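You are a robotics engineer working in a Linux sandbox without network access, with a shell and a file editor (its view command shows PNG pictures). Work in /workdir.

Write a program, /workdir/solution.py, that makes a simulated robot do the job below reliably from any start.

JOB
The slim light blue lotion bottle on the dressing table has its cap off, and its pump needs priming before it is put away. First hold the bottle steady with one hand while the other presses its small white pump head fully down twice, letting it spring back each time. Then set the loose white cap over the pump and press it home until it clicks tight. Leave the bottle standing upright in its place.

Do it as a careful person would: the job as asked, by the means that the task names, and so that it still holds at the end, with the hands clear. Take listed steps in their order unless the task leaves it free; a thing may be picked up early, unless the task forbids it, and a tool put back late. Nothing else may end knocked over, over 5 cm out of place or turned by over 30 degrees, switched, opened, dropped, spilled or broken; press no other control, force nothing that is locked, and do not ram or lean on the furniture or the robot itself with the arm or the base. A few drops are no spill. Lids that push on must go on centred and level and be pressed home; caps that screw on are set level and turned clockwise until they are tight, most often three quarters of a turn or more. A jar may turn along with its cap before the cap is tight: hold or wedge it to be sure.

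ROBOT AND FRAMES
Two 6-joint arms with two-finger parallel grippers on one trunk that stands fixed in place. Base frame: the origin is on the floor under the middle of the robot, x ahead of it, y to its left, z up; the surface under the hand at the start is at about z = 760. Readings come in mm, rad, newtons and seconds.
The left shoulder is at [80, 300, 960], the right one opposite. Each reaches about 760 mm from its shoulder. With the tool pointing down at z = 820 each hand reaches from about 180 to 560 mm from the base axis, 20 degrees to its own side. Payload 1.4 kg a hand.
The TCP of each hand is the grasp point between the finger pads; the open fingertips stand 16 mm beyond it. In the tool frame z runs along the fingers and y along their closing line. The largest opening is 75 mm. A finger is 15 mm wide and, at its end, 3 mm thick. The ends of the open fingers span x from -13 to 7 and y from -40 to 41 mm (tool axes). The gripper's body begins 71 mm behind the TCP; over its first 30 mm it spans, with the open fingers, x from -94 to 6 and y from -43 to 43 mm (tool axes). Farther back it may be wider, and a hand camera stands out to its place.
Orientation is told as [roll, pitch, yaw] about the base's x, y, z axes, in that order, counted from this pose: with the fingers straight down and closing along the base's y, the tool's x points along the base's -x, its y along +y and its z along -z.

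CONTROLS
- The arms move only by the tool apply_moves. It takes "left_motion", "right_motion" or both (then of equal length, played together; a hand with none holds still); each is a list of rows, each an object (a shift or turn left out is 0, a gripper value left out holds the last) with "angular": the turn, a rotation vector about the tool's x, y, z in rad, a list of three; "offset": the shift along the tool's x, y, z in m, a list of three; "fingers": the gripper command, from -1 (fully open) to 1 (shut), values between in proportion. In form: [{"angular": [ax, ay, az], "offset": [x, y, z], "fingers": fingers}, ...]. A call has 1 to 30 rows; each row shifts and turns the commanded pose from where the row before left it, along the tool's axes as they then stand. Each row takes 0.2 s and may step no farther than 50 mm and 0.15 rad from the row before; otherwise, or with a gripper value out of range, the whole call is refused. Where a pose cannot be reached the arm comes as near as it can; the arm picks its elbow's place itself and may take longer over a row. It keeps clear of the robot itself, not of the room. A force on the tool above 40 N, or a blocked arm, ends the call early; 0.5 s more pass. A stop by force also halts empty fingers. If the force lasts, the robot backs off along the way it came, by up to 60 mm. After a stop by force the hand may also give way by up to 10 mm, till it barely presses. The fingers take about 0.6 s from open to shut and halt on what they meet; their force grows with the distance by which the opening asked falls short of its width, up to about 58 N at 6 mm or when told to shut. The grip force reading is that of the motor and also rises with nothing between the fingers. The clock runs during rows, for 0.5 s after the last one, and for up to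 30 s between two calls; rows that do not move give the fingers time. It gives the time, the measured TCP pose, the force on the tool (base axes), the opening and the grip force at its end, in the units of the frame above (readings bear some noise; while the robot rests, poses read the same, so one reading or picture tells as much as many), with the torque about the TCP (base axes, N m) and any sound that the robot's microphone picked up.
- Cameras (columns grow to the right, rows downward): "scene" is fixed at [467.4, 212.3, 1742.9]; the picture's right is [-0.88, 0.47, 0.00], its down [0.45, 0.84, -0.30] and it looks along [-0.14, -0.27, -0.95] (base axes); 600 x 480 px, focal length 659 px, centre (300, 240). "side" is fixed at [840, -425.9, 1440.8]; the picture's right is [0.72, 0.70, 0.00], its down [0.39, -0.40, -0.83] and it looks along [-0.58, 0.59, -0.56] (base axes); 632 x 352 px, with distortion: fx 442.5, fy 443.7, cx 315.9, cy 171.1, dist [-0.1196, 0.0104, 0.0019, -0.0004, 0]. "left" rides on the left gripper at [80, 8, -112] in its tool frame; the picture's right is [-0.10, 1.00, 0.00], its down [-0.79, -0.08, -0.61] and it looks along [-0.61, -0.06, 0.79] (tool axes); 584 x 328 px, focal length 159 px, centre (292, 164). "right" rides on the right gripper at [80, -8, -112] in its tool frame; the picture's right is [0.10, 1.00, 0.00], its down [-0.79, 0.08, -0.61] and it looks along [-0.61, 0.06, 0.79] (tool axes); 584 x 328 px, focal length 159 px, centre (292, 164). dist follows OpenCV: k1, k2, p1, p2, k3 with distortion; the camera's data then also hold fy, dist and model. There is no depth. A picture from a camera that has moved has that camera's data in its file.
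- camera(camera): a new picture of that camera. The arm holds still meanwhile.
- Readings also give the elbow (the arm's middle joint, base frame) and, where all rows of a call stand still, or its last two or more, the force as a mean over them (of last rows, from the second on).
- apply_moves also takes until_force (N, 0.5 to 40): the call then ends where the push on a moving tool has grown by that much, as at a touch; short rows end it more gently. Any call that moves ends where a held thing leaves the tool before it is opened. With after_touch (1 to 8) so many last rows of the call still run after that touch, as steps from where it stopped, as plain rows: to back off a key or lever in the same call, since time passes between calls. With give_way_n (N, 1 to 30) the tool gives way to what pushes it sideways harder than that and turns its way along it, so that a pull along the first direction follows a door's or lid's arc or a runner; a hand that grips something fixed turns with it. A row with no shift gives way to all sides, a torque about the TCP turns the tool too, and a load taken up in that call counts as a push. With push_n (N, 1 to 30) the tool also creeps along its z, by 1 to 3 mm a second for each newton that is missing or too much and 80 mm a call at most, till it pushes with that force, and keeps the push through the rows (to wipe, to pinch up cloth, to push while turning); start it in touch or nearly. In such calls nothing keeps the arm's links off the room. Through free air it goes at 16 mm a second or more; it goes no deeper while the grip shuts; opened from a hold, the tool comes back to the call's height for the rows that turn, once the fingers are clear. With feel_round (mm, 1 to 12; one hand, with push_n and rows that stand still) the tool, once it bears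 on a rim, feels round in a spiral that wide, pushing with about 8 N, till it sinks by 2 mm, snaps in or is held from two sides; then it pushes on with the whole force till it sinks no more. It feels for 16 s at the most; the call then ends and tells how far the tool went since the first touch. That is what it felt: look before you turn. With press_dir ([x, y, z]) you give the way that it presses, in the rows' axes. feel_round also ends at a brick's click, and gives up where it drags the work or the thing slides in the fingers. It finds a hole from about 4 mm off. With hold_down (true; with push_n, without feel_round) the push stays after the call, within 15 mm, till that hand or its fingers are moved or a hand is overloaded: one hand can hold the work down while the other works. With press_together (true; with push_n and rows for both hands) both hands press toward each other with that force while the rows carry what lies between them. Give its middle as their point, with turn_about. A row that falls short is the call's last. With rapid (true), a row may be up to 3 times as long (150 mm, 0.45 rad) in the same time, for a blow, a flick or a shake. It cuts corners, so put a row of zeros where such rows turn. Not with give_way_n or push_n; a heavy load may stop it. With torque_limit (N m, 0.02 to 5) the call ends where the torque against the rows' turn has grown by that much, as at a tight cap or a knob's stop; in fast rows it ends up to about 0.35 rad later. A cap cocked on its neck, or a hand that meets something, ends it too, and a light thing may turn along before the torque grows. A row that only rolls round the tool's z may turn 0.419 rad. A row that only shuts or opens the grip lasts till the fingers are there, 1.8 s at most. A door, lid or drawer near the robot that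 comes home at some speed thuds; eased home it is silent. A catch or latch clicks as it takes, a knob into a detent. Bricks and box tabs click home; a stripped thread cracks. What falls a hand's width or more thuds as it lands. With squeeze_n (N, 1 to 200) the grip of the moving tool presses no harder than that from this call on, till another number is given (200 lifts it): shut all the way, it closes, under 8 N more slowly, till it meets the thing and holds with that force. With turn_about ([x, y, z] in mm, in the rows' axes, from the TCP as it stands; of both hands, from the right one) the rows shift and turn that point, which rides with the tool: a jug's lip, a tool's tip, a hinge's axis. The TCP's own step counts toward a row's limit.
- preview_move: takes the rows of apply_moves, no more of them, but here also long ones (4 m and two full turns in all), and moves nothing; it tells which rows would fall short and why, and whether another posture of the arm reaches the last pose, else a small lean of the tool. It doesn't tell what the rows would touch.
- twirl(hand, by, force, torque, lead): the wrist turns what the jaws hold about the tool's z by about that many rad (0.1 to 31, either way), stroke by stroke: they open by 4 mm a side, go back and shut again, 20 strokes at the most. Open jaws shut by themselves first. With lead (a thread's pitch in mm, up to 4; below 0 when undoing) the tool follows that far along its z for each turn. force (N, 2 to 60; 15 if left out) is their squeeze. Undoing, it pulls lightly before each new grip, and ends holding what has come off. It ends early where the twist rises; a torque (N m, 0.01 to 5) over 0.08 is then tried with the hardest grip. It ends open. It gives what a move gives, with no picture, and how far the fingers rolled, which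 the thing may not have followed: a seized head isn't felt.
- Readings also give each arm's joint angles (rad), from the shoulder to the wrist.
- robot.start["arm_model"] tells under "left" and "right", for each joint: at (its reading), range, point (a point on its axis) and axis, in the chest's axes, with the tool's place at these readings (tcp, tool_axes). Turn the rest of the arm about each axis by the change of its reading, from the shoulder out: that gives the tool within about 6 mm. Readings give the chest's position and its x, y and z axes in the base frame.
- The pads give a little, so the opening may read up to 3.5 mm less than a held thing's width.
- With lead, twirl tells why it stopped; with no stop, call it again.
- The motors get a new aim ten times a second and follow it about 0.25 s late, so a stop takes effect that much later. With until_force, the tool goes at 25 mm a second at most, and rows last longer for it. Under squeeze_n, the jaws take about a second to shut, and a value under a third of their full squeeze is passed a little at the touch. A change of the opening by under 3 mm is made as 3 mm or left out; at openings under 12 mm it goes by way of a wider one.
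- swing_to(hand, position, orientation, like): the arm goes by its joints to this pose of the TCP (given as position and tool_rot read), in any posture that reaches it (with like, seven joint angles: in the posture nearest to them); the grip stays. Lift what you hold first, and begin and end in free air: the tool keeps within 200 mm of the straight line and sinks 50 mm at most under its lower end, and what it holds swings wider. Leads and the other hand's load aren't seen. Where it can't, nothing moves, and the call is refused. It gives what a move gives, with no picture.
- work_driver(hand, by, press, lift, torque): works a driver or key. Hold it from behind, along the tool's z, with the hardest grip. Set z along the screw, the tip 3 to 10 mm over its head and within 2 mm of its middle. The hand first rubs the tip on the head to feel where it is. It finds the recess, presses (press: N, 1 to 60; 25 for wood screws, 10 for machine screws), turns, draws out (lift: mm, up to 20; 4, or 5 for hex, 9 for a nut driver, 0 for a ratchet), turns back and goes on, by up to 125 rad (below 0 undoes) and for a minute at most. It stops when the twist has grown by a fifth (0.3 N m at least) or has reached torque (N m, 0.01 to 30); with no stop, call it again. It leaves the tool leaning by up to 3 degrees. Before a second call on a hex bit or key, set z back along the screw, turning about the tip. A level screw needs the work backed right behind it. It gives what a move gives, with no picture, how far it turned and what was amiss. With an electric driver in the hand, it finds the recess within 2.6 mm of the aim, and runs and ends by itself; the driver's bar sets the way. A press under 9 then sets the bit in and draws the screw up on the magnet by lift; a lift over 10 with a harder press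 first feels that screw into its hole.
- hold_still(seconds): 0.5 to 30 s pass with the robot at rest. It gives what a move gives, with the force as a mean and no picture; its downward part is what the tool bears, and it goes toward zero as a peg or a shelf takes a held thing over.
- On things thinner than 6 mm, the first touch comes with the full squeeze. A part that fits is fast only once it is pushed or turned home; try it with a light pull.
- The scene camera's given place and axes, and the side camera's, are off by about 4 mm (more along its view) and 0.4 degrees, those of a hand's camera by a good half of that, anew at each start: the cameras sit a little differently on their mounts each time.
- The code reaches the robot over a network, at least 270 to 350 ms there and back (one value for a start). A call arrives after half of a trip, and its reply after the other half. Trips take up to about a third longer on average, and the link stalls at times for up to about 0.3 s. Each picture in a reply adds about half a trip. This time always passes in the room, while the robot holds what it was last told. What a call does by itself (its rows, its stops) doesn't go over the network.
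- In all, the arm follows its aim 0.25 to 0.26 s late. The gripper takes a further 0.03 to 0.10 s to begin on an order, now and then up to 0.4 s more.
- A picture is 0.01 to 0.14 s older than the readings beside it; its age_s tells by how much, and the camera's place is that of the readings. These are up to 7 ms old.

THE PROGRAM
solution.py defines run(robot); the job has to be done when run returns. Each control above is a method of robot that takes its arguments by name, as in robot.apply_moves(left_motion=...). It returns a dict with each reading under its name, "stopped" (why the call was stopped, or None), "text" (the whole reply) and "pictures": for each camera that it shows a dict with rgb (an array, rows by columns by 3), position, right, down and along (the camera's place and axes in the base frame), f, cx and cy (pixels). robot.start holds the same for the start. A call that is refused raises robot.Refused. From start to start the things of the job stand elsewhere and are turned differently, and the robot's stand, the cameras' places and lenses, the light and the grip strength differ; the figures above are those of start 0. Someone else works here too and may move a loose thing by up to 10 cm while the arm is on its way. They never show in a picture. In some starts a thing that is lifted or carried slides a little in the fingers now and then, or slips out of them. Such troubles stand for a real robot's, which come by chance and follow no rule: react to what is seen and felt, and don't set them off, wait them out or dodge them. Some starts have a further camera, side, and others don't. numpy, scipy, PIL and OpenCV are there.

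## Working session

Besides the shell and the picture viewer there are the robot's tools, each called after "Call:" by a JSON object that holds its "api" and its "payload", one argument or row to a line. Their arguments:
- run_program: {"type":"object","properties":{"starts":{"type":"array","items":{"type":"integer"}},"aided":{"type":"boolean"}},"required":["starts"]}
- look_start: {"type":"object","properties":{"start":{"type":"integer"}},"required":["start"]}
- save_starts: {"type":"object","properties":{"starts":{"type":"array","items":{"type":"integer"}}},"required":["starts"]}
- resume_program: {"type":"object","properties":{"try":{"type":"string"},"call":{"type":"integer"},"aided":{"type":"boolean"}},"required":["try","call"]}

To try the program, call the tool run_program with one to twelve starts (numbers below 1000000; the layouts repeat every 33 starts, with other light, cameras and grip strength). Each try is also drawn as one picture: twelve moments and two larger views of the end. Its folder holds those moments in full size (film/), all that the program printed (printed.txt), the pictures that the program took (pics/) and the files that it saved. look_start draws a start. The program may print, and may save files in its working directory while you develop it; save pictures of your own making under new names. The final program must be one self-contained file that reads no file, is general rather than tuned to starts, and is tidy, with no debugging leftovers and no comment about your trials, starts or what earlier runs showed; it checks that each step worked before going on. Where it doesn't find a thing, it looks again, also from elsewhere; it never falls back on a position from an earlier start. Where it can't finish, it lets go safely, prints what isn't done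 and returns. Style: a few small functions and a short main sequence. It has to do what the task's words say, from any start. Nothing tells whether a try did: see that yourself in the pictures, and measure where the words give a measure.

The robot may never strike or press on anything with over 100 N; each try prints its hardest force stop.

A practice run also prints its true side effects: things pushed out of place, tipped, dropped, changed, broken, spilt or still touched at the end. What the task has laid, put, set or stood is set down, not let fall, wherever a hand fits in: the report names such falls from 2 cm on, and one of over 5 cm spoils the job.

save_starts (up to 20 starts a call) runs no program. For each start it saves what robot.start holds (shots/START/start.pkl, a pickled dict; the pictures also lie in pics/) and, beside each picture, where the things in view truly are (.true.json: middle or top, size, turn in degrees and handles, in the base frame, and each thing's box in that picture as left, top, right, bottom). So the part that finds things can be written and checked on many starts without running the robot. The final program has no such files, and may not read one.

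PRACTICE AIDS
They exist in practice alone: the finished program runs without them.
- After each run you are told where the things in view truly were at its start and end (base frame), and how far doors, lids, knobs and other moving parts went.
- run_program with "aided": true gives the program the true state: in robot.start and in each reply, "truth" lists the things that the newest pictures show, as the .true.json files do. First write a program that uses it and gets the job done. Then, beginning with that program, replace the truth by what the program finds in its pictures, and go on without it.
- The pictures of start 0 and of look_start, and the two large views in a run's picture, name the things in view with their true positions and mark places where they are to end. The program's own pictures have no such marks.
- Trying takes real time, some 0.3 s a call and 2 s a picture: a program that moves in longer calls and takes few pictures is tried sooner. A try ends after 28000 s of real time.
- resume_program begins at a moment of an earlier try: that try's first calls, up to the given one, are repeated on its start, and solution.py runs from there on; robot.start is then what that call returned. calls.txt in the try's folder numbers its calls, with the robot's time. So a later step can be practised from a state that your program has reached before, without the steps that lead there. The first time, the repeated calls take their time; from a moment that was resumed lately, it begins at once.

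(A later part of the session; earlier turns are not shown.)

Call:
{"api": "run_program", "payload": {
  "starts": [212,213,214,215,216,217,218,219,220,221,222,223],
  "aided": false
}}

```text
start 212: the program ran to its end; ended at 307 s after 182 calls; force stops 0; side effects: none; picture: runs/040_start212/film.png
truly, at the start (base frame, mm): face lotion bottle middle [524.0, -16.0, 818.0], turned -58.0 degrees; face lotion bottle pump middle [524.0, -16.0, 886.0], slid to -0.0 (shut 0.0, open 4.0); face lotion bottle cap middle [540.0, 50.0, 775.0], turned -90.0 degrees; honey cream jar lid middle [725.0, 365.0, 797.0], turned -75.0 degrees; honey cream jar middle [725.0, 365.0, 780.0], turned -75.0 degrees; expired clay mask jar lid middle [740.0, 190.0, 798.0], turned -90.0 degrees; aloe cream jar lid middle [760.0, 280.0, 803.0], turned -15.0 degrees; expired clay mask jar middle [740.0, 190.0, 781.0], turned -90.0 degrees; aloe cream jar middle [760.0, 280.0, 782.0], turned -15.0 degrees; retinol cream jar lid middle [457.0, 679.0, 794.0], turned 0.0 degrees; shea butter jar lid middle [778.0, 339.0, 795.0], turned -16.0 degrees; shea butter jar middle [778.0, 339.0, 779.0], turned -16.0 degrees; sleep cream jar lid middle [760.0, 445.0, 797.0], turned -132.0 degrees; lip balm stick cap middle [740.0, 110.0, 816.0], turned -90.0 degrees; sleep cream jar middle [760.0, 445.0, 781.0], turned -132.0 degrees; lip balm stick middle [740.0, 110.0, 792.0], turned -90.0 degrees
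truly, at the end (base frame, mm): face lotion bottle middle [523.0, -27.0, 818.0], turned -59.0 degrees; face lotion bottle pump middle [523.0, -27.0, 886.0], slid to -0.0 (shut 0.0, open 4.0); face lotion bottle cap middle [523.0, -27.0, 882.0], turned -52.0 degrees; retinol cream jar lid middle [457.0, 679.0, 794.0], turned 0.0 degrees; honey cream jar lid middle [725.0, 365.0, 797.0], turned -75.0 degrees; honey cream jar middle [725.0, 365.0, 780.0], turned -75.0 degrees; slotted basket middle [365.0, 686.0, 755.0], turned -90.0 degrees; aloe cream jar lid middle [760.0, 280.0, 803.0], turned -15.0 degrees; rose lotion bottle cap middle [369.0, 746.0, 807.0], turned -90.0 degrees; expired clay mask jar lid middle [740.0, 190.0, 798.0], turned -90.0 degrees; sleep cream jar lid middle [760.0, 445.0, 797.0], turned -132.0 degrees; aloe cream jar middle [760.0, 280.0, 782.0], turned -15.0 degrees; renewing serum bottle dropper middle [422.0, 748.0, 786.0], turned -90.0 degrees; day cream jar lid middle [735.0, 525.0, 798.0], turned -40.0 degrees; shea butter jar lid middle [778.0, 339.0, 795.0], turned -16.0 degrees; expired clay mask jar middle [740.0, 190.0, 781.0], turned -90.0 degrees
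truly, parts that move: face lotion bottle pump slides from 0 (shut) to 4 (open) mm: -0 at the start, -0 to 4 on the way, -0 at the end
The pump is primed and the cap is on tight.

start 213: the program ran to its end; ended at 299 s after 172 calls; force stops 0; side effects: none; picture: runs/040_start213/film.png
truly, at the start (base frame, mm): face lotion bottle middle [422.0, -18.0, 818.0], turned -160.0 degrees; face lotion bottle pump middle [422.0, -18.0, 886.0], slid to -0.0 (shut 0.0, open 4.0); honey cream jar lid middle [625.0, 365.0, 797.0], turned -75.0 degrees; honey cream jar middle [625.0, 365.0, 780.0], turned -75.0 degrees; face lotion bottle cap middle [440.0, 50.0, 775.0], turned -90.0 degrees; aloe cream jar lid middle [660.0, 280.0, 803.0], turned -15.0 degrees; expired clay mask jar lid middle [640.0, 190.0, 798.0], turned -90.0 degrees; aloe cream jar middle [660.0, 280.0, 782.0], turned -15.0 degrees; expired clay mask jar middle [640.0, 190.0, 781.0], turned -90.0 degrees; shea butter jar lid middle [678.0, 339.0, 795.0], turned -16.0 degrees; shea butter jar middle [678.0, 339.0, 779.0], turned -16.0 degrees; sleep cream jar lid middle [660.0, 445.0, 797.0], turned -132.0 degrees; lip balm stick cap middle [640.0, 110.0, 816.0], turned -90.0 degrees; give-away box middle [700.0, -320.0, 805.0], turned -92.0 degrees; lip balm stick middle [640.0, 110.0, 792.0], turned -90.0 degrees; enzyme mask jar lid middle [702.0, 244.0, 783.0], turned 5.0 degrees
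truly, at the end (base frame, mm): face lotion bottle middle [414.0, -23.0, 818.0], turned -161.0 degrees; face lotion bottle pump middle [414.0, -23.0, 886.0], slid to -0.0 (shut 0.0, open 4.0); honey cream jar lid middle [625.0, 365.0, 797.0], turned -75.0 degrees; honey cream jar middle [625.0, 365.0, 780.0], turned -75.0 degrees; face lotion bottle cap middle [414.0, -23.0, 882.0], turned -39.0 degrees; aloe cream jar lid middle [660.0, 280.0, 803.0], turned -15.0 degrees; sleep cream jar lid middle [660.0, 445.0, 797.0], turned -132.0 degrees; aloe cream jar middle [660.0, 280.0, 782.0], turned -15.0 degrees; expired clay mask jar lid middle [640.0, 190.0, 798.0], turned -90.0 degrees; day cream jar lid middle [635.0, 525.0, 798.0], turned -40.0 degrees; expired clay mask jar middle [640.0, 190.0, 781.0], turned -90.0 degrees; day cream jar middle [635.0, 525.0, 781.0], turned -40.0 degrees; give-away box middle [700.0, -320.0, 805.0], turned -92.0 degrees; eye patches carton middle [718.0, 404.0, 819.0], turned -53.0 degrees; lip balm stick cap middle [640.0, 110.0, 816.0], turned -90.0 degrees; hand cream tube middle [710.0, 493.0, 824.0], turned 25.0 degrees
truly, parts that move: face lotion bottle pump slides from 0 (shut) to 4 (open) mm: -0 at the start, -0 to 4 on the way, -0 at the end
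The pump is primed and the cap is on tight.

start 214: the program ran to its end; ended at 326 s after 196 calls; force stops 0; side effects: none; picture: runs/040_start214/film.png
truly, at the start (base frame, mm): face lotion bottle middle [546.0, 88.0, 818.0], turned -160.0 degrees; face lotion bottle pump middle [546.0, 88.0, 886.0], slid to -0.0 (shut 0.0, open 4.0); face lotion bottle cap middle [490.0, 100.0, 775.0], turned -90.0 degrees; expired clay mask jar lid middle [690.0, 240.0, 798.0], turned -90.0 degrees; honey cream jar lid middle [675.0, 415.0, 797.0], turned -75.0 degrees; expired clay mask jar middle [690.0, 240.0, 781.0], turned -90.0 degrees; honey cream jar middle [675.0, 415.0, 780.0], turned -75.0 degrees; aloe cream jar lid middle [710.0, 330.0, 803.0], turned -15.0 degrees; aloe cream jar middle [710.0, 330.0, 782.0], turned -15.0 degrees; lip balm stick cap middle [690.0, 160.0, 816.0], turned -90.0 degrees; lip balm stick middle [690.0, 160.0, 792.0], turned -90.0 degrees; shea butter jar lid middle [728.0, 389.0, 795.0], turned -16.0 degrees; shea butter jar middle [728.0, 389.0, 779.0], turned -16.0 degrees; enzyme mask jar lid middle [752.0, 294.0, 783.0], turned 5.0 degrees; give-away box middle [750.0, -270.0, 805.0], turned -92.0 degrees; enzyme mask jar middle [752.0, 294.0, 773.0], turned 5.0 degrees
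truly, at the end (base frame, mm): face lotion bottle middle [541.0, 94.0, 818.0], turned -158.0 degrees; face lotion bottle pump middle [541.0, 94.0, 886.0], slid to -0.0 (shut 0.0, open 4.0); face lotion bottle cap middle [541.0, 94.0, 882.0], turned -100.0 degrees; honey cream jar lid middle [675.0, 415.0, 797.0], turned -75.0 degrees; honey cream jar middle [675.0, 415.0, 780.0], turned -75.0 degrees; expired clay mask jar lid middle [690.0, 240.0, 798.0], turned -90.0 degrees; aloe cream jar lid middle [710.0, 330.0, 803.0], turned -15.0 degrees; expired clay mask jar middle [690.0, 240.0, 781.0], turned -90.0 degrees; aloe cream jar middle [710.0, 330.0, 782.0], turned -15.0 degrees; shea butter jar lid middle [728.0, 389.0, 795.0], turned -16.0 degrees; lip balm stick cap middle [690.0, 160.0, 816.0], turned -90.0 degrees; sleep cream jar lid middle [710.0, 495.0, 797.0], turned -132.0 degrees; shea butter jar middle [728.0, 389.0, 779.0], turned -16.0 degrees; lip balm stick middle [690.0, 160.0, 792.0], turned -90.0 degrees; sleep cream jar middle [710.0, 495.0, 781.0], turned -132.0 degrees; day cream jar lid middle [685.0, 575.0, 798.0], turned -40.0 degrees
truly, parts that move: face lotion bottle pump slides from 0 (shut) to 4 (open) mm: -0 at the start, -0 to 4 on the way, -0 at the end
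The pump is primed and the cap is on tight.

start 215: the program ran to its end; ended at 362 s after 229 calls; force stops 0; side effects: none; picture: runs/040_start215/film.png
truly, at the start (base frame, mm): face lotion bottle middle [510.0, -64.0, 818.0], turned 179.0 degrees; face lotion bottle pump middle [510.0, -64.0, 886.0], slid to -0.0 (shut 0.0, open 4.0); face lotion bottle cap middle [540.0, 50.0, 775.0], turned -90.0 degrees; honey cream jar lid middle [725.0, 365.0, 797.0], turned -75.0 degrees; honey cream jar middle [725.0, 365.0, 780.0], turned -75.0 degrees; expired clay mask jar lid middle [740.0, 190.0, 798.0], turned -90.0 degrees; aloe cream jar lid middle [760.0, 280.0, 803.0], turned -15.0 degrees; expired clay mask jar middle [740.0, 190.0, 781.0], turned -90.0 degrees; aloe cream jar middle [760.0, 280.0, 782.0], turned -15.0 degrees; shea butter jar lid middle [778.0, 339.0, 795.0], turned -16.0 degrees; lip balm stick cap middle [740.0, 110.0, 816.0], turned -90.0 degrees; shea butter jar middle [778.0, 339.0, 779.0], turned -16.0 degrees; retinol cream jar lid middle [457.0, 679.0, 794.0], turned 0.0 degrees; sleep cream jar lid middle [760.0, 445.0, 797.0], turned -132.0 degrees; lip balm stick middle [740.0, 110.0, 792.0], turned -90.0 degrees; sleep cream jar middle [760.0, 445.0, 781.0], turned -132.0 degrees
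truly, at the end (base frame, mm): face lotion bottle middle [509.0, -65.0, 818.0], turned 177.0 degrees; face lotion bottle pump middle [509.0, -65.0, 886.0], slid to -0.0 (shut 0.0, open 4.0); face lotion bottle cap middle [509.0, -65.0, 882.0], turned -90.0 degrees; honey cream jar lid middle [725.0, 365.0, 797.0], turned -75.0 degrees; honey cream jar middle [725.0, 365.0, 780.0], turned -75.0 degrees; aloe cream jar lid middle [760.0, 280.0, 803.0], turned -15.0 degrees; sleep cream jar lid middle [760.0, 445.0, 797.0], turned -132.0 degrees; renewing serum bottle dropper middle [422.0, 748.0, 786.0], turned -90.0 degrees; expired clay mask jar lid middle [740.0, 190.0, 798.0], turned -90.0 degrees; aloe cream jar middle [760.0, 280.0, 782.0], turned -15.0 degrees; day cream jar lid middle [735.0, 525.0, 798.0], turned -40.0 degrees; shea butter jar lid middle [778.0, 339.0, 795.0], turned -16.0 degrees; essence bottle cap middle [465.0, 751.0, 809.0], turned -90.0 degrees; sleep cream jar middle [760.0, 445.0, 781.0], turned -132.0 degrees; expired clay mask jar middle [740.0, 190.0, 781.0], turned -90.0 degrees; day cream jar middle [735.0, 525.0, 781.0], turned -40.0 degrees
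truly, parts that move: face lotion bottle pump slides from 0 (shut) to 4 (open) mm: -0 at the start, -0 to 4 on the way, -0 at the end
The pump is primed and the cap is on tight.

start 216: the program ran to its end; ended at 291 s after 170 calls; force stops 0; side effects: none; picture: runs/040_start216/film.png
truly, at the start (base frame, mm): face lotion bottle middle [432.0, -92.0, 818.0], turned -63.0 degrees; face lotion bottle pump middle [432.0, -92.0, 886.0], slid to -0.0 (shut 0.0, open 4.0); face lotion bottle cap middle [490.0, 50.0, 775.0], turned -90.0 degrees; honey cream jar lid middle [675.0, 365.0, 797.0], turned -75.0 degrees; honey cream jar middle [675.0, 365.0, 780.0], turned -75.0 degrees; aloe cream jar lid middle [710.0, 280.0, 803.0], turned -15.0 degrees; expired clay mask jar lid middle [690.0, 190.0, 798.0], turned -90.0 degrees; expired clay mask jar middle [690.0, 190.0, 781.0], turned -90.0 degrees; aloe cream jar middle [710.0, 280.0, 782.0], turned -15.0 degrees; shea butter jar lid middle [728.0, 339.0, 795.0], turned -16.0 degrees; shea butter jar middle [728.0, 339.0, 779.0], turned -16.0 degrees; sleep cream jar lid middle [710.0, 445.0, 797.0], turned -132.0 degrees; lip balm stick cap middle [690.0, 110.0, 816.0], turned -90.0 degrees; lip balm stick middle [690.0, 110.0, 792.0], turned -90.0 degrees; give-away box middle [750.0, -320.0, 805.0], turned -92.0 degrees; enzyme mask jar lid middle [752.0, 244.0, 783.0], turned 5.0 degrees
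truly, at the end (base frame, mm): face lotion bottle middle [428.0, -98.0, 818.0], turned -63.0 degrees; face lotion bottle pump middle [428.0, -98.0, 886.0], slid to -0.0 (shut 0.0, open 4.0); face lotion bottle cap middle [428.0, -98.0, 882.0], turned -113.0 degrees; honey cream jar lid middle [675.0, 365.0, 797.0], turned -75.0 degrees; honey cream jar middle [675.0, 365.0, 780.0], turned -75.0 degrees; aloe cream jar lid middle [710.0, 280.0, 803.0], turned -15.0 degrees; sleep cream jar lid middle [710.0, 445.0, 797.0], turned -132.0 degrees; aloe cream jar middle [710.0, 280.0, 782.0], turned -15.0 degrees; expired clay mask jar lid middle [690.0, 190.0, 798.0], turned -90.0 degrees; shea butter jar lid middle [728.0, 339.0, 795.0], turned -16.0 degrees; day cream jar lid middle [685.0, 525.0, 798.0], turned -40.0 degrees; expired clay mask jar middle [690.0, 190.0, 781.0], turned -90.0 degrees; shea butter jar middle [728.0, 339.0, 779.0], turned -16.0 degrees; day cream jar middle [685.0, 525.0, 781.0], turned -40.0 degrees; give-away box middle [750.0, -320.0, 805.0], turned -92.0 degrees; lip balm stick cap middle [690.0, 110.0, 816.0], turned -90.0 degrees
truly, parts that move: face lotion bottle pump slides from 0 (shut) to 4 (open) mm: -0 at the start, -0 to 4 on the way, -0 at the end
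The pump is primed and the cap is on tight.

start 217: the program ran to its end; ended at 312 s after 182 calls; force stops 0; side effects: none; picture: runs/040_start217/film.png
truly, at the start (base frame, mm): face lotion bottle middle [564.0, 46.0, 818.0], turned -69.0 degrees; face lotion bottle pump middle [564.0, 46.0, 886.0], slid to -0.0 (shut 0.0, open 4.0); face lotion bottle cap middle [490.0, 50.0, 775.0], turned -90.0 degrees; honey cream jar lid middle [675.0, 365.0, 797.0], turned -75.0 degrees; honey cream jar middle [675.0, 365.0, 780.0], turned -75.0 degrees; aloe cream jar lid middle [710.0, 280.0, 803.0], turned -15.0 degrees; expired clay mask jar lid middle [690.0, 190.0, 798.0], turned -90.0 degrees; aloe cream jar middle [710.0, 280.0, 782.0], turned -15.0 degrees; expired clay mask jar middle [690.0, 190.0, 781.0], turned -90.0 degrees; shea butter jar lid middle [728.0, 339.0, 795.0], turned -16.0 degrees; shea butter jar middle [728.0, 339.0, 779.0], turned -16.0 degrees; sleep cream jar lid middle [710.0, 445.0, 797.0], turned -132.0 degrees; lip balm stick cap middle [690.0, 110.0, 816.0], turned -90.0 degrees; sleep cream jar middle [710.0, 445.0, 781.0], turned -132.0 degrees; lip balm stick middle [690.0, 110.0, 792.0], turned -90.0 degrees; give-away box middle [750.0, -320.0, 805.0], turned -92.0 degrees
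truly, at the end (base frame, mm): face lotion bottle middle [558.0, 51.0, 818.0], turned -69.0 degrees; face lotion bottle pump middle [558.0, 51.0, 886.0], slid to -0.0 (shut 0.0, open 4.0); honey cream jar lid middle [675.0, 365.0, 797.0], turned -75.0 degrees; honey cream jar middle [675.0, 365.0, 780.0], turned -75.0 degrees; face lotion bottle cap middle [558.0, 51.0, 882.0], turned -95.0 degrees; retinol cream jar lid middle [407.0, 679.0, 794.0], turned 0.0 degrees; aloe cream jar lid middle [710.0, 280.0, 803.0], turned -15.0 degrees; sleep cream jar lid middle [710.0, 445.0, 797.0], turned -132.0 degrees; aloe cream jar middle [710.0, 280.0, 782.0], turned -15.0 degrees; expired clay mask jar lid middle [690.0, 190.0, 798.0], turned -90.0 degrees; shea butter jar lid middle [728.0, 339.0, 795.0], turned -16.0 degrees; day cream jar lid middle [685.0, 525.0, 798.0], turned -40.0 degrees; sleep cream jar middle [710.0, 445.0, 781.0], turned -132.0 degrees; expired clay mask jar middle [690.0, 190.0, 781.0], turned -90.0 degrees; shea butter jar middle [728.0, 339.0, 779.0], turned -16.0 degrees; day cream jar middle [685.0, 525.0, 781.0], turned -40.0 degrees
truly, parts that move: face lotion bottle pump slides from 0 (shut) to 4 (open) mm: -0 at the start, -0 to 4 on the way, -0 at the end
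The pump is primed and the cap is on tight.

start 218: the program ran to its end; ended at 344 s after 207 calls; force stops 0; side effects: none; picture: runs/040_start218/film.png
truly, at the start (base frame, mm): face lotion bottle middle [420.0, 49.0, 818.0], turned -24.0 degrees; face lotion bottle pump middle [420.0, 49.0, 886.0], slid to -0.0 (shut 0.0, open 4.0); face lotion bottle cap middle [490.0, 50.0, 775.0], turned -90.0 degrees; honey cream jar lid middle [675.0, 365.0, 797.0], turned -75.0 degrees; honey cream jar middle [675.0, 365.0, 780.0], turned -75.0 degrees; aloe cream jar lid middle [710.0, 280.0, 803.0], turned -15.0 degrees; expired clay mask jar lid middle [690.0, 190.0, 798.0], turned -90.0 degrees; aloe cream jar middle [710.0, 280.0, 782.0], turned -15.0 degrees; expired clay mask jar middle [690.0, 190.0, 781.0], turned -90.0 degrees; shea butter jar lid middle [728.0, 339.0, 795.0], turned -16.0 degrees; shea butter jar middle [728.0, 339.0, 779.0], turned -16.0 degrees; sleep cream jar lid middle [710.0, 445.0, 797.0], turned -132.0 degrees; lip balm stick cap middle [690.0, 110.0, 816.0], turned -90.0 degrees; lip balm stick middle [690.0, 110.0, 792.0], turned -90.0 degrees; give-away box middle [750.0, -320.0, 805.0], turned -92.0 degrees; enzyme mask jar lid middle [752.0, 244.0, 783.0], turned 5.0 degrees
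truly, at the end (base frame, mm): face lotion bottle middle [420.0, 40.0, 818.0], turned -24.0 degrees; face lotion bottle pump middle [420.0, 40.0, 886.0], slid to -0.0 (shut 0.0, open 4.0); face lotion bottle cap middle [420.0, 40.0, 882.0], turned -90.0 degrees; honey cream jar lid middle [675.0, 365.0, 797.0], turned -75.0 degrees; honey cream jar middle [675.0, 365.0, 780.0], turned -75.0 degrees; aloe cream jar lid middle [710.0, 280.0, 803.0], turned -15.0 degrees; sleep cream jar lid middle [710.0, 445.0, 797.0], turned -132.0 degrees; aloe cream jar middle [710.0, 280.0, 782.0], turned -15.0 degrees; expired clay mask jar lid middle [690.0, 190.0, 798.0], turned -90.0 degrees; day cream jar lid middle [685.0, 525.0, 798.0], turned -40.0 degrees; shea butter jar lid middle [728.0, 339.0, 795.0], turned -16.0 degrees; expired clay mask jar middle [690.0, 190.0, 781.0], turned -90.0 degrees; shea butter jar middle [728.0, 339.0, 779.0], turned -16.0 degrees; day cream jar middle [685.0, 525.0, 781.0], turned -40.0 degrees; give-away box middle [750.0, -320.0, 805.0], turned -92.0 degrees; renewing serum bottle dropper middle [372.0, 748.0, 786.0], turned -90.0 degrees
truly, parts that move: face lotion bottle pump slides from 0 (shut) to 4 (open) mm: -0 at the start, -0 to 4 on the way, -0 at the end
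The pump is primed and the cap is on tight.

start 219: the program ran to its end; ended at 292 s after 185 calls; force stops 0; side effects: none; picture: runs/040_start219/film.png
truly, at the start (base frame, mm): face lotion bottle middle [439.0, -74.0, 818.0], turned 33.0 degrees; face lotion bottle pump middle [439.0, -74.0, 886.0], slid to -0.0 (shut 0.0, open 4.0); face lotion bottle cap middle [490.0, 100.0, 775.0], turned -90.0 degrees; expired clay mask jar lid middle [690.0, 240.0, 798.0], turned -90.0 degrees; honey cream jar lid middle [675.0, 415.0, 797.0], turned -75.0 degrees; expired clay mask jar middle [690.0, 240.0, 781.0], turned -90.0 degrees; honey cream jar middle [675.0, 415.0, 780.0], turned -75.0 degrees; aloe cream jar lid middle [710.0, 330.0, 803.0], turned -15.0 degrees; lip balm stick cap middle [690.0, 160.0, 816.0], turned -90.0 degrees; aloe cream jar middle [710.0, 330.0, 782.0], turned -15.0 degrees; lip balm stick middle [690.0, 160.0, 792.0], turned -90.0 degrees; shea butter jar lid middle [728.0, 389.0, 795.0], turned -16.0 degrees; shea butter jar middle [728.0, 389.0, 779.0], turned -16.0 degrees; give-away box middle [750.0, -270.0, 805.0], turned -92.0 degrees; enzyme mask jar lid middle [752.0, 294.0, 783.0], turned 5.0 degrees; lip balm stick cap middle [710.0, 110.0, 816.0], turned -70.0 degrees
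truly, at the end (base frame, mm): face lotion bottle middle [437.0, -77.0, 818.0], turned 34.0 degrees; face lotion bottle pump middle [437.0, -77.0, 886.0], slid to -0.0 (shut 0.0, open 4.0); face lotion bottle cap middle [437.0, -77.0, 882.0], turned -103.0 degrees; honey cream jar lid middle [675.0, 415.0, 797.0], turned -75.0 degrees; honey cream jar middle [675.0, 415.0, 780.0], turned -75.0 degrees; expired clay mask jar lid middle [690.0, 240.0, 798.0], turned -90.0 degrees; aloe cream jar lid middle [710.0, 330.0, 803.0], turned -15.0 degrees; expired clay mask jar middle [690.0, 240.0, 781.0], turned -90.0 degrees; aloe cream jar middle [710.0, 330.0, 782.0], turned -15.0 degrees; shea butter jar lid middle [728.0, 389.0, 795.0], turned -16.0 degrees; lip balm stick cap middle [690.0, 160.0, 816.0], turned -90.0 degrees; sleep cream jar lid middle [710.0, 495.0, 797.0], turned -132.0 degrees; shea butter jar middle [728.0, 389.0, 779.0], turned -16.0 degrees; lip balm stick middle [690.0, 160.0, 792.0], turned -90.0 degrees; day cream jar lid middle [685.0, 575.0, 798.0], turned -40.0 degrees; give-away box middle [750.0, -270.0, 805.0], turned -92.0 degrees
truly, parts that move: face lotion bottle pump slides from 0 (shut) to 4 (open) mm: -0 at the start, -0 to 4 on the way, -0 at the end
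The pump is primed and the cap is on tight.

start 220: the program ran to its end; ended at 288 s after 180 calls; force stops 0; side effects: none; picture: runs/040_start220/film.png
truly, at the start (base frame, mm): face lotion bottle middle [425.0, -53.0, 818.0], turned -68.0 degrees; face lotion bottle pump middle [425.0, -53.0, 886.0], slid to -0.0 (shut 0.0, open 4.0); honey cream jar lid middle [675.0, 315.0, 797.0], turned -75.0 degrees; honey cream jar middle [675.0, 315.0, 780.0], turned -75.0 degrees; aloe cream jar lid middle [710.0, 230.0, 803.0], turned -15.0 degrees; face lotion bottle cap middle [490.0, 0.0, 775.0], turned -90.0 degrees; sleep cream jar lid middle [710.0, 395.0, 797.0], turned -132.0 degrees; aloe cream jar middle [710.0, 230.0, 782.0], turned -15.0 degrees; retinol cream jar lid middle [407.0, 629.0, 794.0], turned 0.0 degrees; shea butter jar lid middle [728.0, 289.0, 795.0], turned -16.0 degrees; sleep cream jar middle [710.0, 395.0, 781.0], turned -132.0 degrees; expired clay mask jar lid middle [690.0, 140.0, 798.0], turned -90.0 degrees; day cream jar lid middle [685.0, 475.0, 798.0], turned -40.0 degrees; shea butter jar middle [728.0, 289.0, 779.0], turned -16.0 degrees; expired clay mask jar middle [690.0, 140.0, 781.0], turned -90.0 degrees; day cream jar middle [685.0, 475.0, 781.0], turned -40.0 degrees
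truly, at the end (base frame, mm): face lotion bottle middle [416.0, -57.0, 818.0], turned -70.0 degrees; face lotion bottle pump middle [416.0, -57.0, 886.0], slid to -0.0 (shut 0.0, open 4.0); face lotion bottle cap middle [416.0, -57.0, 882.0], turned -89.0 degrees; honey cream jar lid middle [675.0, 315.0, 797.0], turned -75.0 degrees; honey cream jar middle [675.0, 315.0, 780.0], turned -75.0 degrees; day cream jar lid middle [685.0, 475.0, 798.0], turned -40.0 degrees; sleep cream jar lid middle [710.0, 395.0, 797.0], turned -132.0 degrees; renewing serum bottle dropper middle [372.0, 698.0, 786.0], turned -90.0 degrees; day cream jar middle [685.0, 475.0, 781.0], turned -40.0 degrees; essence bottle cap middle [415.0, 701.0, 809.0], turned -90.0 degrees; sleep cream jar middle [710.0, 395.0, 781.0], turned -132.0 degrees; aloe cream jar lid middle [710.0, 230.0, 803.0], turned -15.0 degrees; shea butter jar lid middle [728.0, 289.0, 795.0], turned -16.0 degrees; black serum bottle dropper middle [468.0, 699.0, 781.0], turned -89.0 degrees; aloe cream jar middle [710.0, 230.0, 782.0], turned -15.0 degrees; shea butter jar middle [728.0, 289.0, 779.0], turned -16.0 degrees
truly, parts that move: face lotion bottle pump slides from 0 (shut) to 4 (open) mm: -0 at the start, -0 to 4 on the way, -0 at the end
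The pump is primed and the cap is on tight.

start 221: the program ran to its end; ended at 295 s after 183 calls; force stops 0; side effects: none; picture: runs/040_start221/film.png
truly, at the start (base frame, mm): face lotion bottle middle [363.0, 76.0, 818.0], turned -92.0 degrees; face lotion bottle pump middle [363.0, 76.0, 886.0], slid to -0.0 (shut 0.0, open 4.0); face lotion bottle cap middle [440.0, 100.0, 775.0], turned -90.0 degrees; expired clay mask jar lid middle [640.0, 240.0, 798.0], turned -90.0 degrees; expired clay mask jar middle [640.0, 240.0, 781.0], turned -90.0 degrees; honey cream jar lid middle [625.0, 415.0, 797.0], turned -75.0 degrees; aloe cream jar lid middle [660.0, 330.0, 803.0], turned -15.0 degrees; honey cream jar middle [625.0, 415.0, 780.0], turned -75.0 degrees; aloe cream jar middle [660.0, 330.0, 782.0], turned -15.0 degrees; lip balm stick cap middle [640.0, 160.0, 816.0], turned -90.0 degrees; lip balm stick middle [640.0, 160.0, 792.0], turned -90.0 degrees; shea butter jar lid middle [678.0, 389.0, 795.0], turned -16.0 degrees; shea butter jar middle [678.0, 389.0, 779.0], turned -16.0 degrees; give-away box middle [700.0, -270.0, 805.0], turned -92.0 degrees; enzyme mask jar lid middle [702.0, 294.0, 783.0], turned 5.0 degrees; enzyme mask jar middle [702.0, 294.0, 773.0], turned 5.0 degrees
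truly, at the end (base frame, mm): face lotion bottle middle [356.0, 81.0, 818.0], turned -90.0 degrees; face lotion bottle pump middle [356.0, 81.0, 886.0], slid to -0.0 (shut 0.0, open 4.0); face lotion bottle cap middle [356.0, 81.0, 882.0], turned -63.0 degrees; honey cream jar lid middle [625.0, 415.0, 797.0], turned -75.0 degrees; honey cream jar middle [625.0, 415.0, 780.0], turned -75.0 degrees; aloe cream jar lid middle [660.0, 330.0, 803.0], turned -15.0 degrees; expired clay mask jar lid middle [640.0, 240.0, 798.0], turned -90.0 degrees; aloe cream jar middle [660.0, 330.0, 782.0], turned -15.0 degrees; expired clay mask jar middle [640.0, 240.0, 781.0], turned -90.0 degrees; shea butter jar lid middle [678.0, 389.0, 795.0], turned -16.0 degrees; lip balm stick cap middle [640.0, 160.0, 816.0], turned -90.0 degrees; sleep cream jar lid middle [660.0, 495.0, 797.0], turned -132.0 degrees; shea butter jar middle [678.0, 389.0, 779.0], turned -16.0 degrees; sleep cream jar middle [660.0, 495.0, 781.0], turned -132.0 degrees; lip balm stick middle [640.0, 160.0, 792.0], turned -90.0 degrees; give-away box middle [700.0, -270.0, 805.0], turned -92.0 degrees
truly, parts that move: face lotion bottle pump slides from 0 (shut) to 4 (open) mm: -0 at the start, -0 to 4 on the way, -0 at the end
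The pump is primed and the cap is on tight.

start 222: the program ran to its end; ended at 318 s after 195 calls; force stops 0; side effects: none; picture: runs/040_start222/film.png
truly, at the start (base frame, mm): face lotion bottle middle [503.0, -9.0, 818.0], turned -28.0 degrees; face lotion bottle pump middle [503.0, -9.0, 886.0], slid to -0.0 (shut 0.0, open 4.0); face lotion bottle cap middle [540.0, 50.0, 775.0], turned -90.0 degrees; honey cream jar lid middle [725.0, 365.0, 797.0], turned -75.0 degrees; honey cream jar middle [725.0, 365.0, 780.0], turned -75.0 degrees; expired clay mask jar lid middle [740.0, 190.0, 798.0], turned -90.0 degrees; aloe cream jar lid middle [760.0, 280.0, 803.0], turned -15.0 degrees; expired clay mask jar middle [740.0, 190.0, 781.0], turned -90.0 degrees; aloe cream jar middle [760.0, 280.0, 782.0], turned -15.0 degrees; shea butter jar lid middle [778.0, 339.0, 795.0], turned -16.0 degrees; retinol cream jar lid middle [457.0, 679.0, 794.0], turned 0.0 degrees; shea butter jar middle [778.0, 339.0, 779.0], turned -16.0 degrees; lip balm stick cap middle [740.0, 110.0, 816.0], turned -90.0 degrees; retinol cream jar middle [457.0, 679.0, 779.0], turned 0.0 degrees; sleep cream jar lid middle [760.0, 445.0, 797.0], turned -132.0 degrees; lip balm stick middle [740.0, 110.0, 792.0], turned -90.0 degrees
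truly, at the end (base frame, mm): face lotion bottle middle [506.0, -18.0, 818.0], turned -28.0 degrees; face lotion bottle pump middle [506.0, -18.0, 886.0], slid to -0.0 (shut 0.0, open 4.0); face lotion bottle cap middle [506.0, -18.0, 882.0], turned -44.0 degrees; retinol cream jar lid middle [457.0, 679.0, 794.0], turned 0.0 degrees; retinol cream jar middle [457.0, 679.0, 779.0], turned 0.0 degrees; honey cream jar lid middle [725.0, 365.0, 797.0], turned -75.0 degrees; lip balm tin lid middle [414.0, 681.0, 746.0], turned -90.0 degrees; slotted basket middle [365.0, 686.0, 755.0], turned -90.0 degrees; honey cream jar middle [725.0, 365.0, 780.0], turned -75.0 degrees; eye balm jar lid middle [458.0, 691.0, 753.0], turned -90.0 degrees; lip mask jar lid middle [512.0, 689.0, 764.0], turned -90.0 degrees; eye cream jar lid middle [549.0, 671.0, 756.0], turned -90.0 degrees; renewing serum bottle dropper middle [422.0, 748.0, 786.0], turned -90.0 degrees; aloe cream jar lid middle [760.0, 280.0, 803.0], turned -15.0 degrees; sleep cream jar lid middle [760.0, 445.0, 797.0], turned -132.0 degrees; day cream jar lid middle [735.0, 525.0, 798.0], turned -40.0 degrees
truly, parts that move: face lotion bottle pump slides from 0 (shut) to 4 (open) mm: -0 at the start, -0 to 4 on the way, -0 at the end
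The pump is primed and the cap is on tight.

start 223: the program ran to its end; ended at 332 s after 201 calls; force stops 0; side effects: none; picture: runs/040_start223/film.png
truly, at the start (base frame, mm): face lotion bottle middle [412.0, 7.0, 818.0], turned 96.0 degrees; face lotion bottle pump middle [412.0, 7.0, 886.0], slid to -0.0 (shut 0.0, open 4.0); face lotion bottle cap middle [490.0, 50.0, 775.0], turned -90.0 degrees; honey cream jar lid middle [675.0, 365.0, 797.0], turned -75.0 degrees; honey cream jar middle [675.0, 365.0, 780.0], turned -75.0 degrees; aloe cream jar lid middle [710.0, 280.0, 803.0], turned -15.0 degrees; expired clay mask jar lid middle [690.0, 190.0, 798.0], turned -90.0 degrees; expired clay mask jar middle [690.0, 190.0, 781.0], turned -90.0 degrees; aloe cream jar middle [710.0, 280.0, 782.0], turned -15.0 degrees; shea butter jar lid middle [728.0, 339.0, 795.0], turned -16.0 degrees; shea butter jar middle [728.0, 339.0, 779.0], turned -16.0 degrees; sleep cream jar lid middle [710.0, 445.0, 797.0], turned -132.0 degrees; lip balm stick cap middle [690.0, 110.0, 816.0], turned -90.0 degrees; sleep cream jar middle [710.0, 445.0, 781.0], turned -132.0 degrees; lip balm stick middle [690.0, 110.0, 792.0], turned -90.0 degrees; give-away box middle [750.0, -320.0, 805.0], turned -92.0 degrees
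truly, at the end (base frame, mm): face lotion bottle middle [414.0, 8.0, 818.0], turned 93.0 degrees; face lotion bottle pump middle [414.0, 8.0, 886.0], slid to -0.0 (shut 0.0, open 4.0); honey cream jar lid middle [675.0, 365.0, 797.0], turned -75.0 degrees; face lotion bottle cap middle [414.0, 8.0, 882.0], turned -72.0 degrees; honey cream jar middle [675.0, 365.0, 780.0], turned -75.0 degrees; retinol cream jar lid middle [407.0, 679.0, 794.0], turned 0.0 degrees; aloe cream jar lid middle [710.0, 280.0, 803.0], turned -15.0 degrees; sleep cream jar lid middle [710.0, 445.0, 797.0], turned -132.0 degrees; aloe cream jar middle [710.0, 280.0, 782.0], turned -15.0 degrees; expired clay mask jar lid middle [690.0, 190.0, 798.0], turned -90.0 degrees; shea butter jar lid middle [728.0, 339.0, 795.0], turned -16.0 degrees; day cream jar lid middle [685.0, 525.0, 798.0], turned -40.0 degrees; sleep cream jar middle [710.0, 445.0, 781.0], turned -132.0 degrees; expired clay mask jar middle [690.0, 190.0, 781.0], turned -90.0 degrees; shea butter jar middle [728.0, 339.0, 779.0], turned -16.0 degrees; day cream jar middle [685.0, 525.0, 781.0], turned -40.0 degrees
truly, parts that move: face lotion bottle pump slides from 0 (shut) to 4 (open) mm: -0 at the start, -0 to 4 on the way, -0 at the end
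The pump is primed and the cap is on tight.
```

```bash
cd /workdir; python3 dev/sum.py 040 | sed 's/ || END.*//' | cut -c1-700
```

```text
212: || hold left [-60 60 30] aim(0,0)0 12N 22N 29N S128.5; 10N 21N 32N S128.5; || pick left [-80 42] 24 || cap [-40 41 50] dr4,-0,-3 al8 sk2 h1,4,0,-0,-0 0.4 109.1 (-2,110) e1; || hold left [-70 50 28] bare0.02 aim(-0,-0)0 12N snap 22N
213: || hold left [-60 60 26] aim(-2,-0)1 9N 20N 29N S128.25; 12N 20N 30N S128.25; || pick left [-90 42] 25 || cap [-40 42 50] dr1,1,-0 al6 sk0 h3,3,1,1,3 -0.1 109.0 (2,108) e3; || hold left [-60 60 26] bare0.02 aim(-0,-2)2 13N 22N 29N snap 33N
214: || hold right [70 -50 26] aim(0,-2)4 14N 21N 31N S128.5; 11N 22N 29N S128.5; || pick left [-10 50] 26 || cap [-20 49 70] dr4,1,-3 al12 sk3 h5,2,0,2,1 -0.4 109.8 (-1,110) e1; || hold right [70 -50 26] bare0.03 aim(4,-6)5 aim(0,-1)3 12N snap 21N
215: || hold left [-65 55 26] aim(-1,0)1 12N 22N 29N S128.5; 12N 20N 32N S128.75; || pick left [-30 42] 49 || cap [-40 42 50] dr4,-1,-2 al8 sk0 h2,2,4,1,1 0.1 113.8 (2,113) e1; dr2,0,-1 al8 sk0 h3,2,-1,4,1 0.9 108.3 (1,108) e1; || hold left [-65 55 26] bare0.03 aim(-1,-1)1 12N snap 24N
216: || hold left [-70 50 26] aim(0,2)1 14N 20N 30N S128.5; 14N 22N 29N S128.5; || pick left [-30 38] 94 || cap [-50 37 40] dr-1,1,2 al6 sk0 h2,3,-1,0,1 0.3 107.4 (2,107) e2; || hold left [-70 50 26] bare0.02 aim(1,0)1 snap 14N
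217: || hold right [65 -55 34] aim(2,-4)2 12N 20N 29N S129.0; 11N 21N 28N S128.5; || pick left [-20 46] 26 || cap [-30 46 60] dr3,-2,-3 al7 sk2 h4,3,3,1,-0 0.0 109.9 (-2,111) e1; || hold right [70 -50 32] bare0.02 aim(0,-4)2 snap 12N
218: || hold left [-55 65 26] aim(0,-2)1 14N 22N 29N S128.25; 12N 20N 32N S128.25; || pick left [-30 14] 10 || pick left [-40 38] 32 || cap [-40 38 50] dr-1,-2,2 al7 sk0 h2,4,-2,0,1 -0.1 109.7 (0,110) e2; || hold left [-55 65 26] bare0.03 aim(-0,-2)1 14N snap 20N
219: || hold left [-65 55 26] aim(-1,0)1 11N 20N 30N S128.5; 14N 20N 30N S128.5; || pick right [40 38] 71 || cap [30 36 -60] dr2,1,-4 al9 sk3 h4,2,2,0,1 -0.0 108.8 (1,109) e2; || hold left [-65 55 26] bare0.02 aim(-0,2)1 snap 14N
220: || hold left [-65 55 26] aim(-0,1)1 13N 20N 29N S128.75; 13N 19N 29N S128.75; || pick left [-50 42] 22 || cap [-50 41 40] dr4,1,-2 al9 sk2 h2,2,0,2,1 -0.4 107.8 (0,108) e2; || hold left [-65 55 26] bare0.03 aim(-0,1)3 snap 13N
221: || hold right [70 -50 26] aim(-1,0)1 14N 19N 31N S129.25; 15N 21N 32N S129.25; || pick left [-70 38] 18 || cap [-40 37 50] dr-2,1,4 al8 sk7 h0,5,-0,1,1 0.6 108.5 (2,108) e1; || hold right [70 -50 26] bare0.03 aim(4,-6)5 aim(0,1)2 snap 15N
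222: || hold left [-60 60 26] aim(0,0)1 13N 20N 30N S128.5; 13N 20N 30N S128.25; || pick left [-90 46] 24 || cap [-40 45 50] dr-3,1,2 al11 sk2 h-0,-0,-0,-0,-1 0.6 104.9 (-0,105) e2; || hold left [-60 60 26] bare0.04 aim(-1,0)2 snap 9N
223: || hold left [-60 60 26] aim(0,-0)2 14N 21N 31N S128.25; 13N 22N 31N S128.5; || pick left [-60 42] 23 || cap [-40 43 50] dr4,-2,-3 al7 sk2 h-0,-0,0,-0,0 0.1 109.4 (-1,110) e2; slidleft [-6. 12.] || hold left [-60 60 26] bare0.04 aim(-3,-2)3 snap 12N
```

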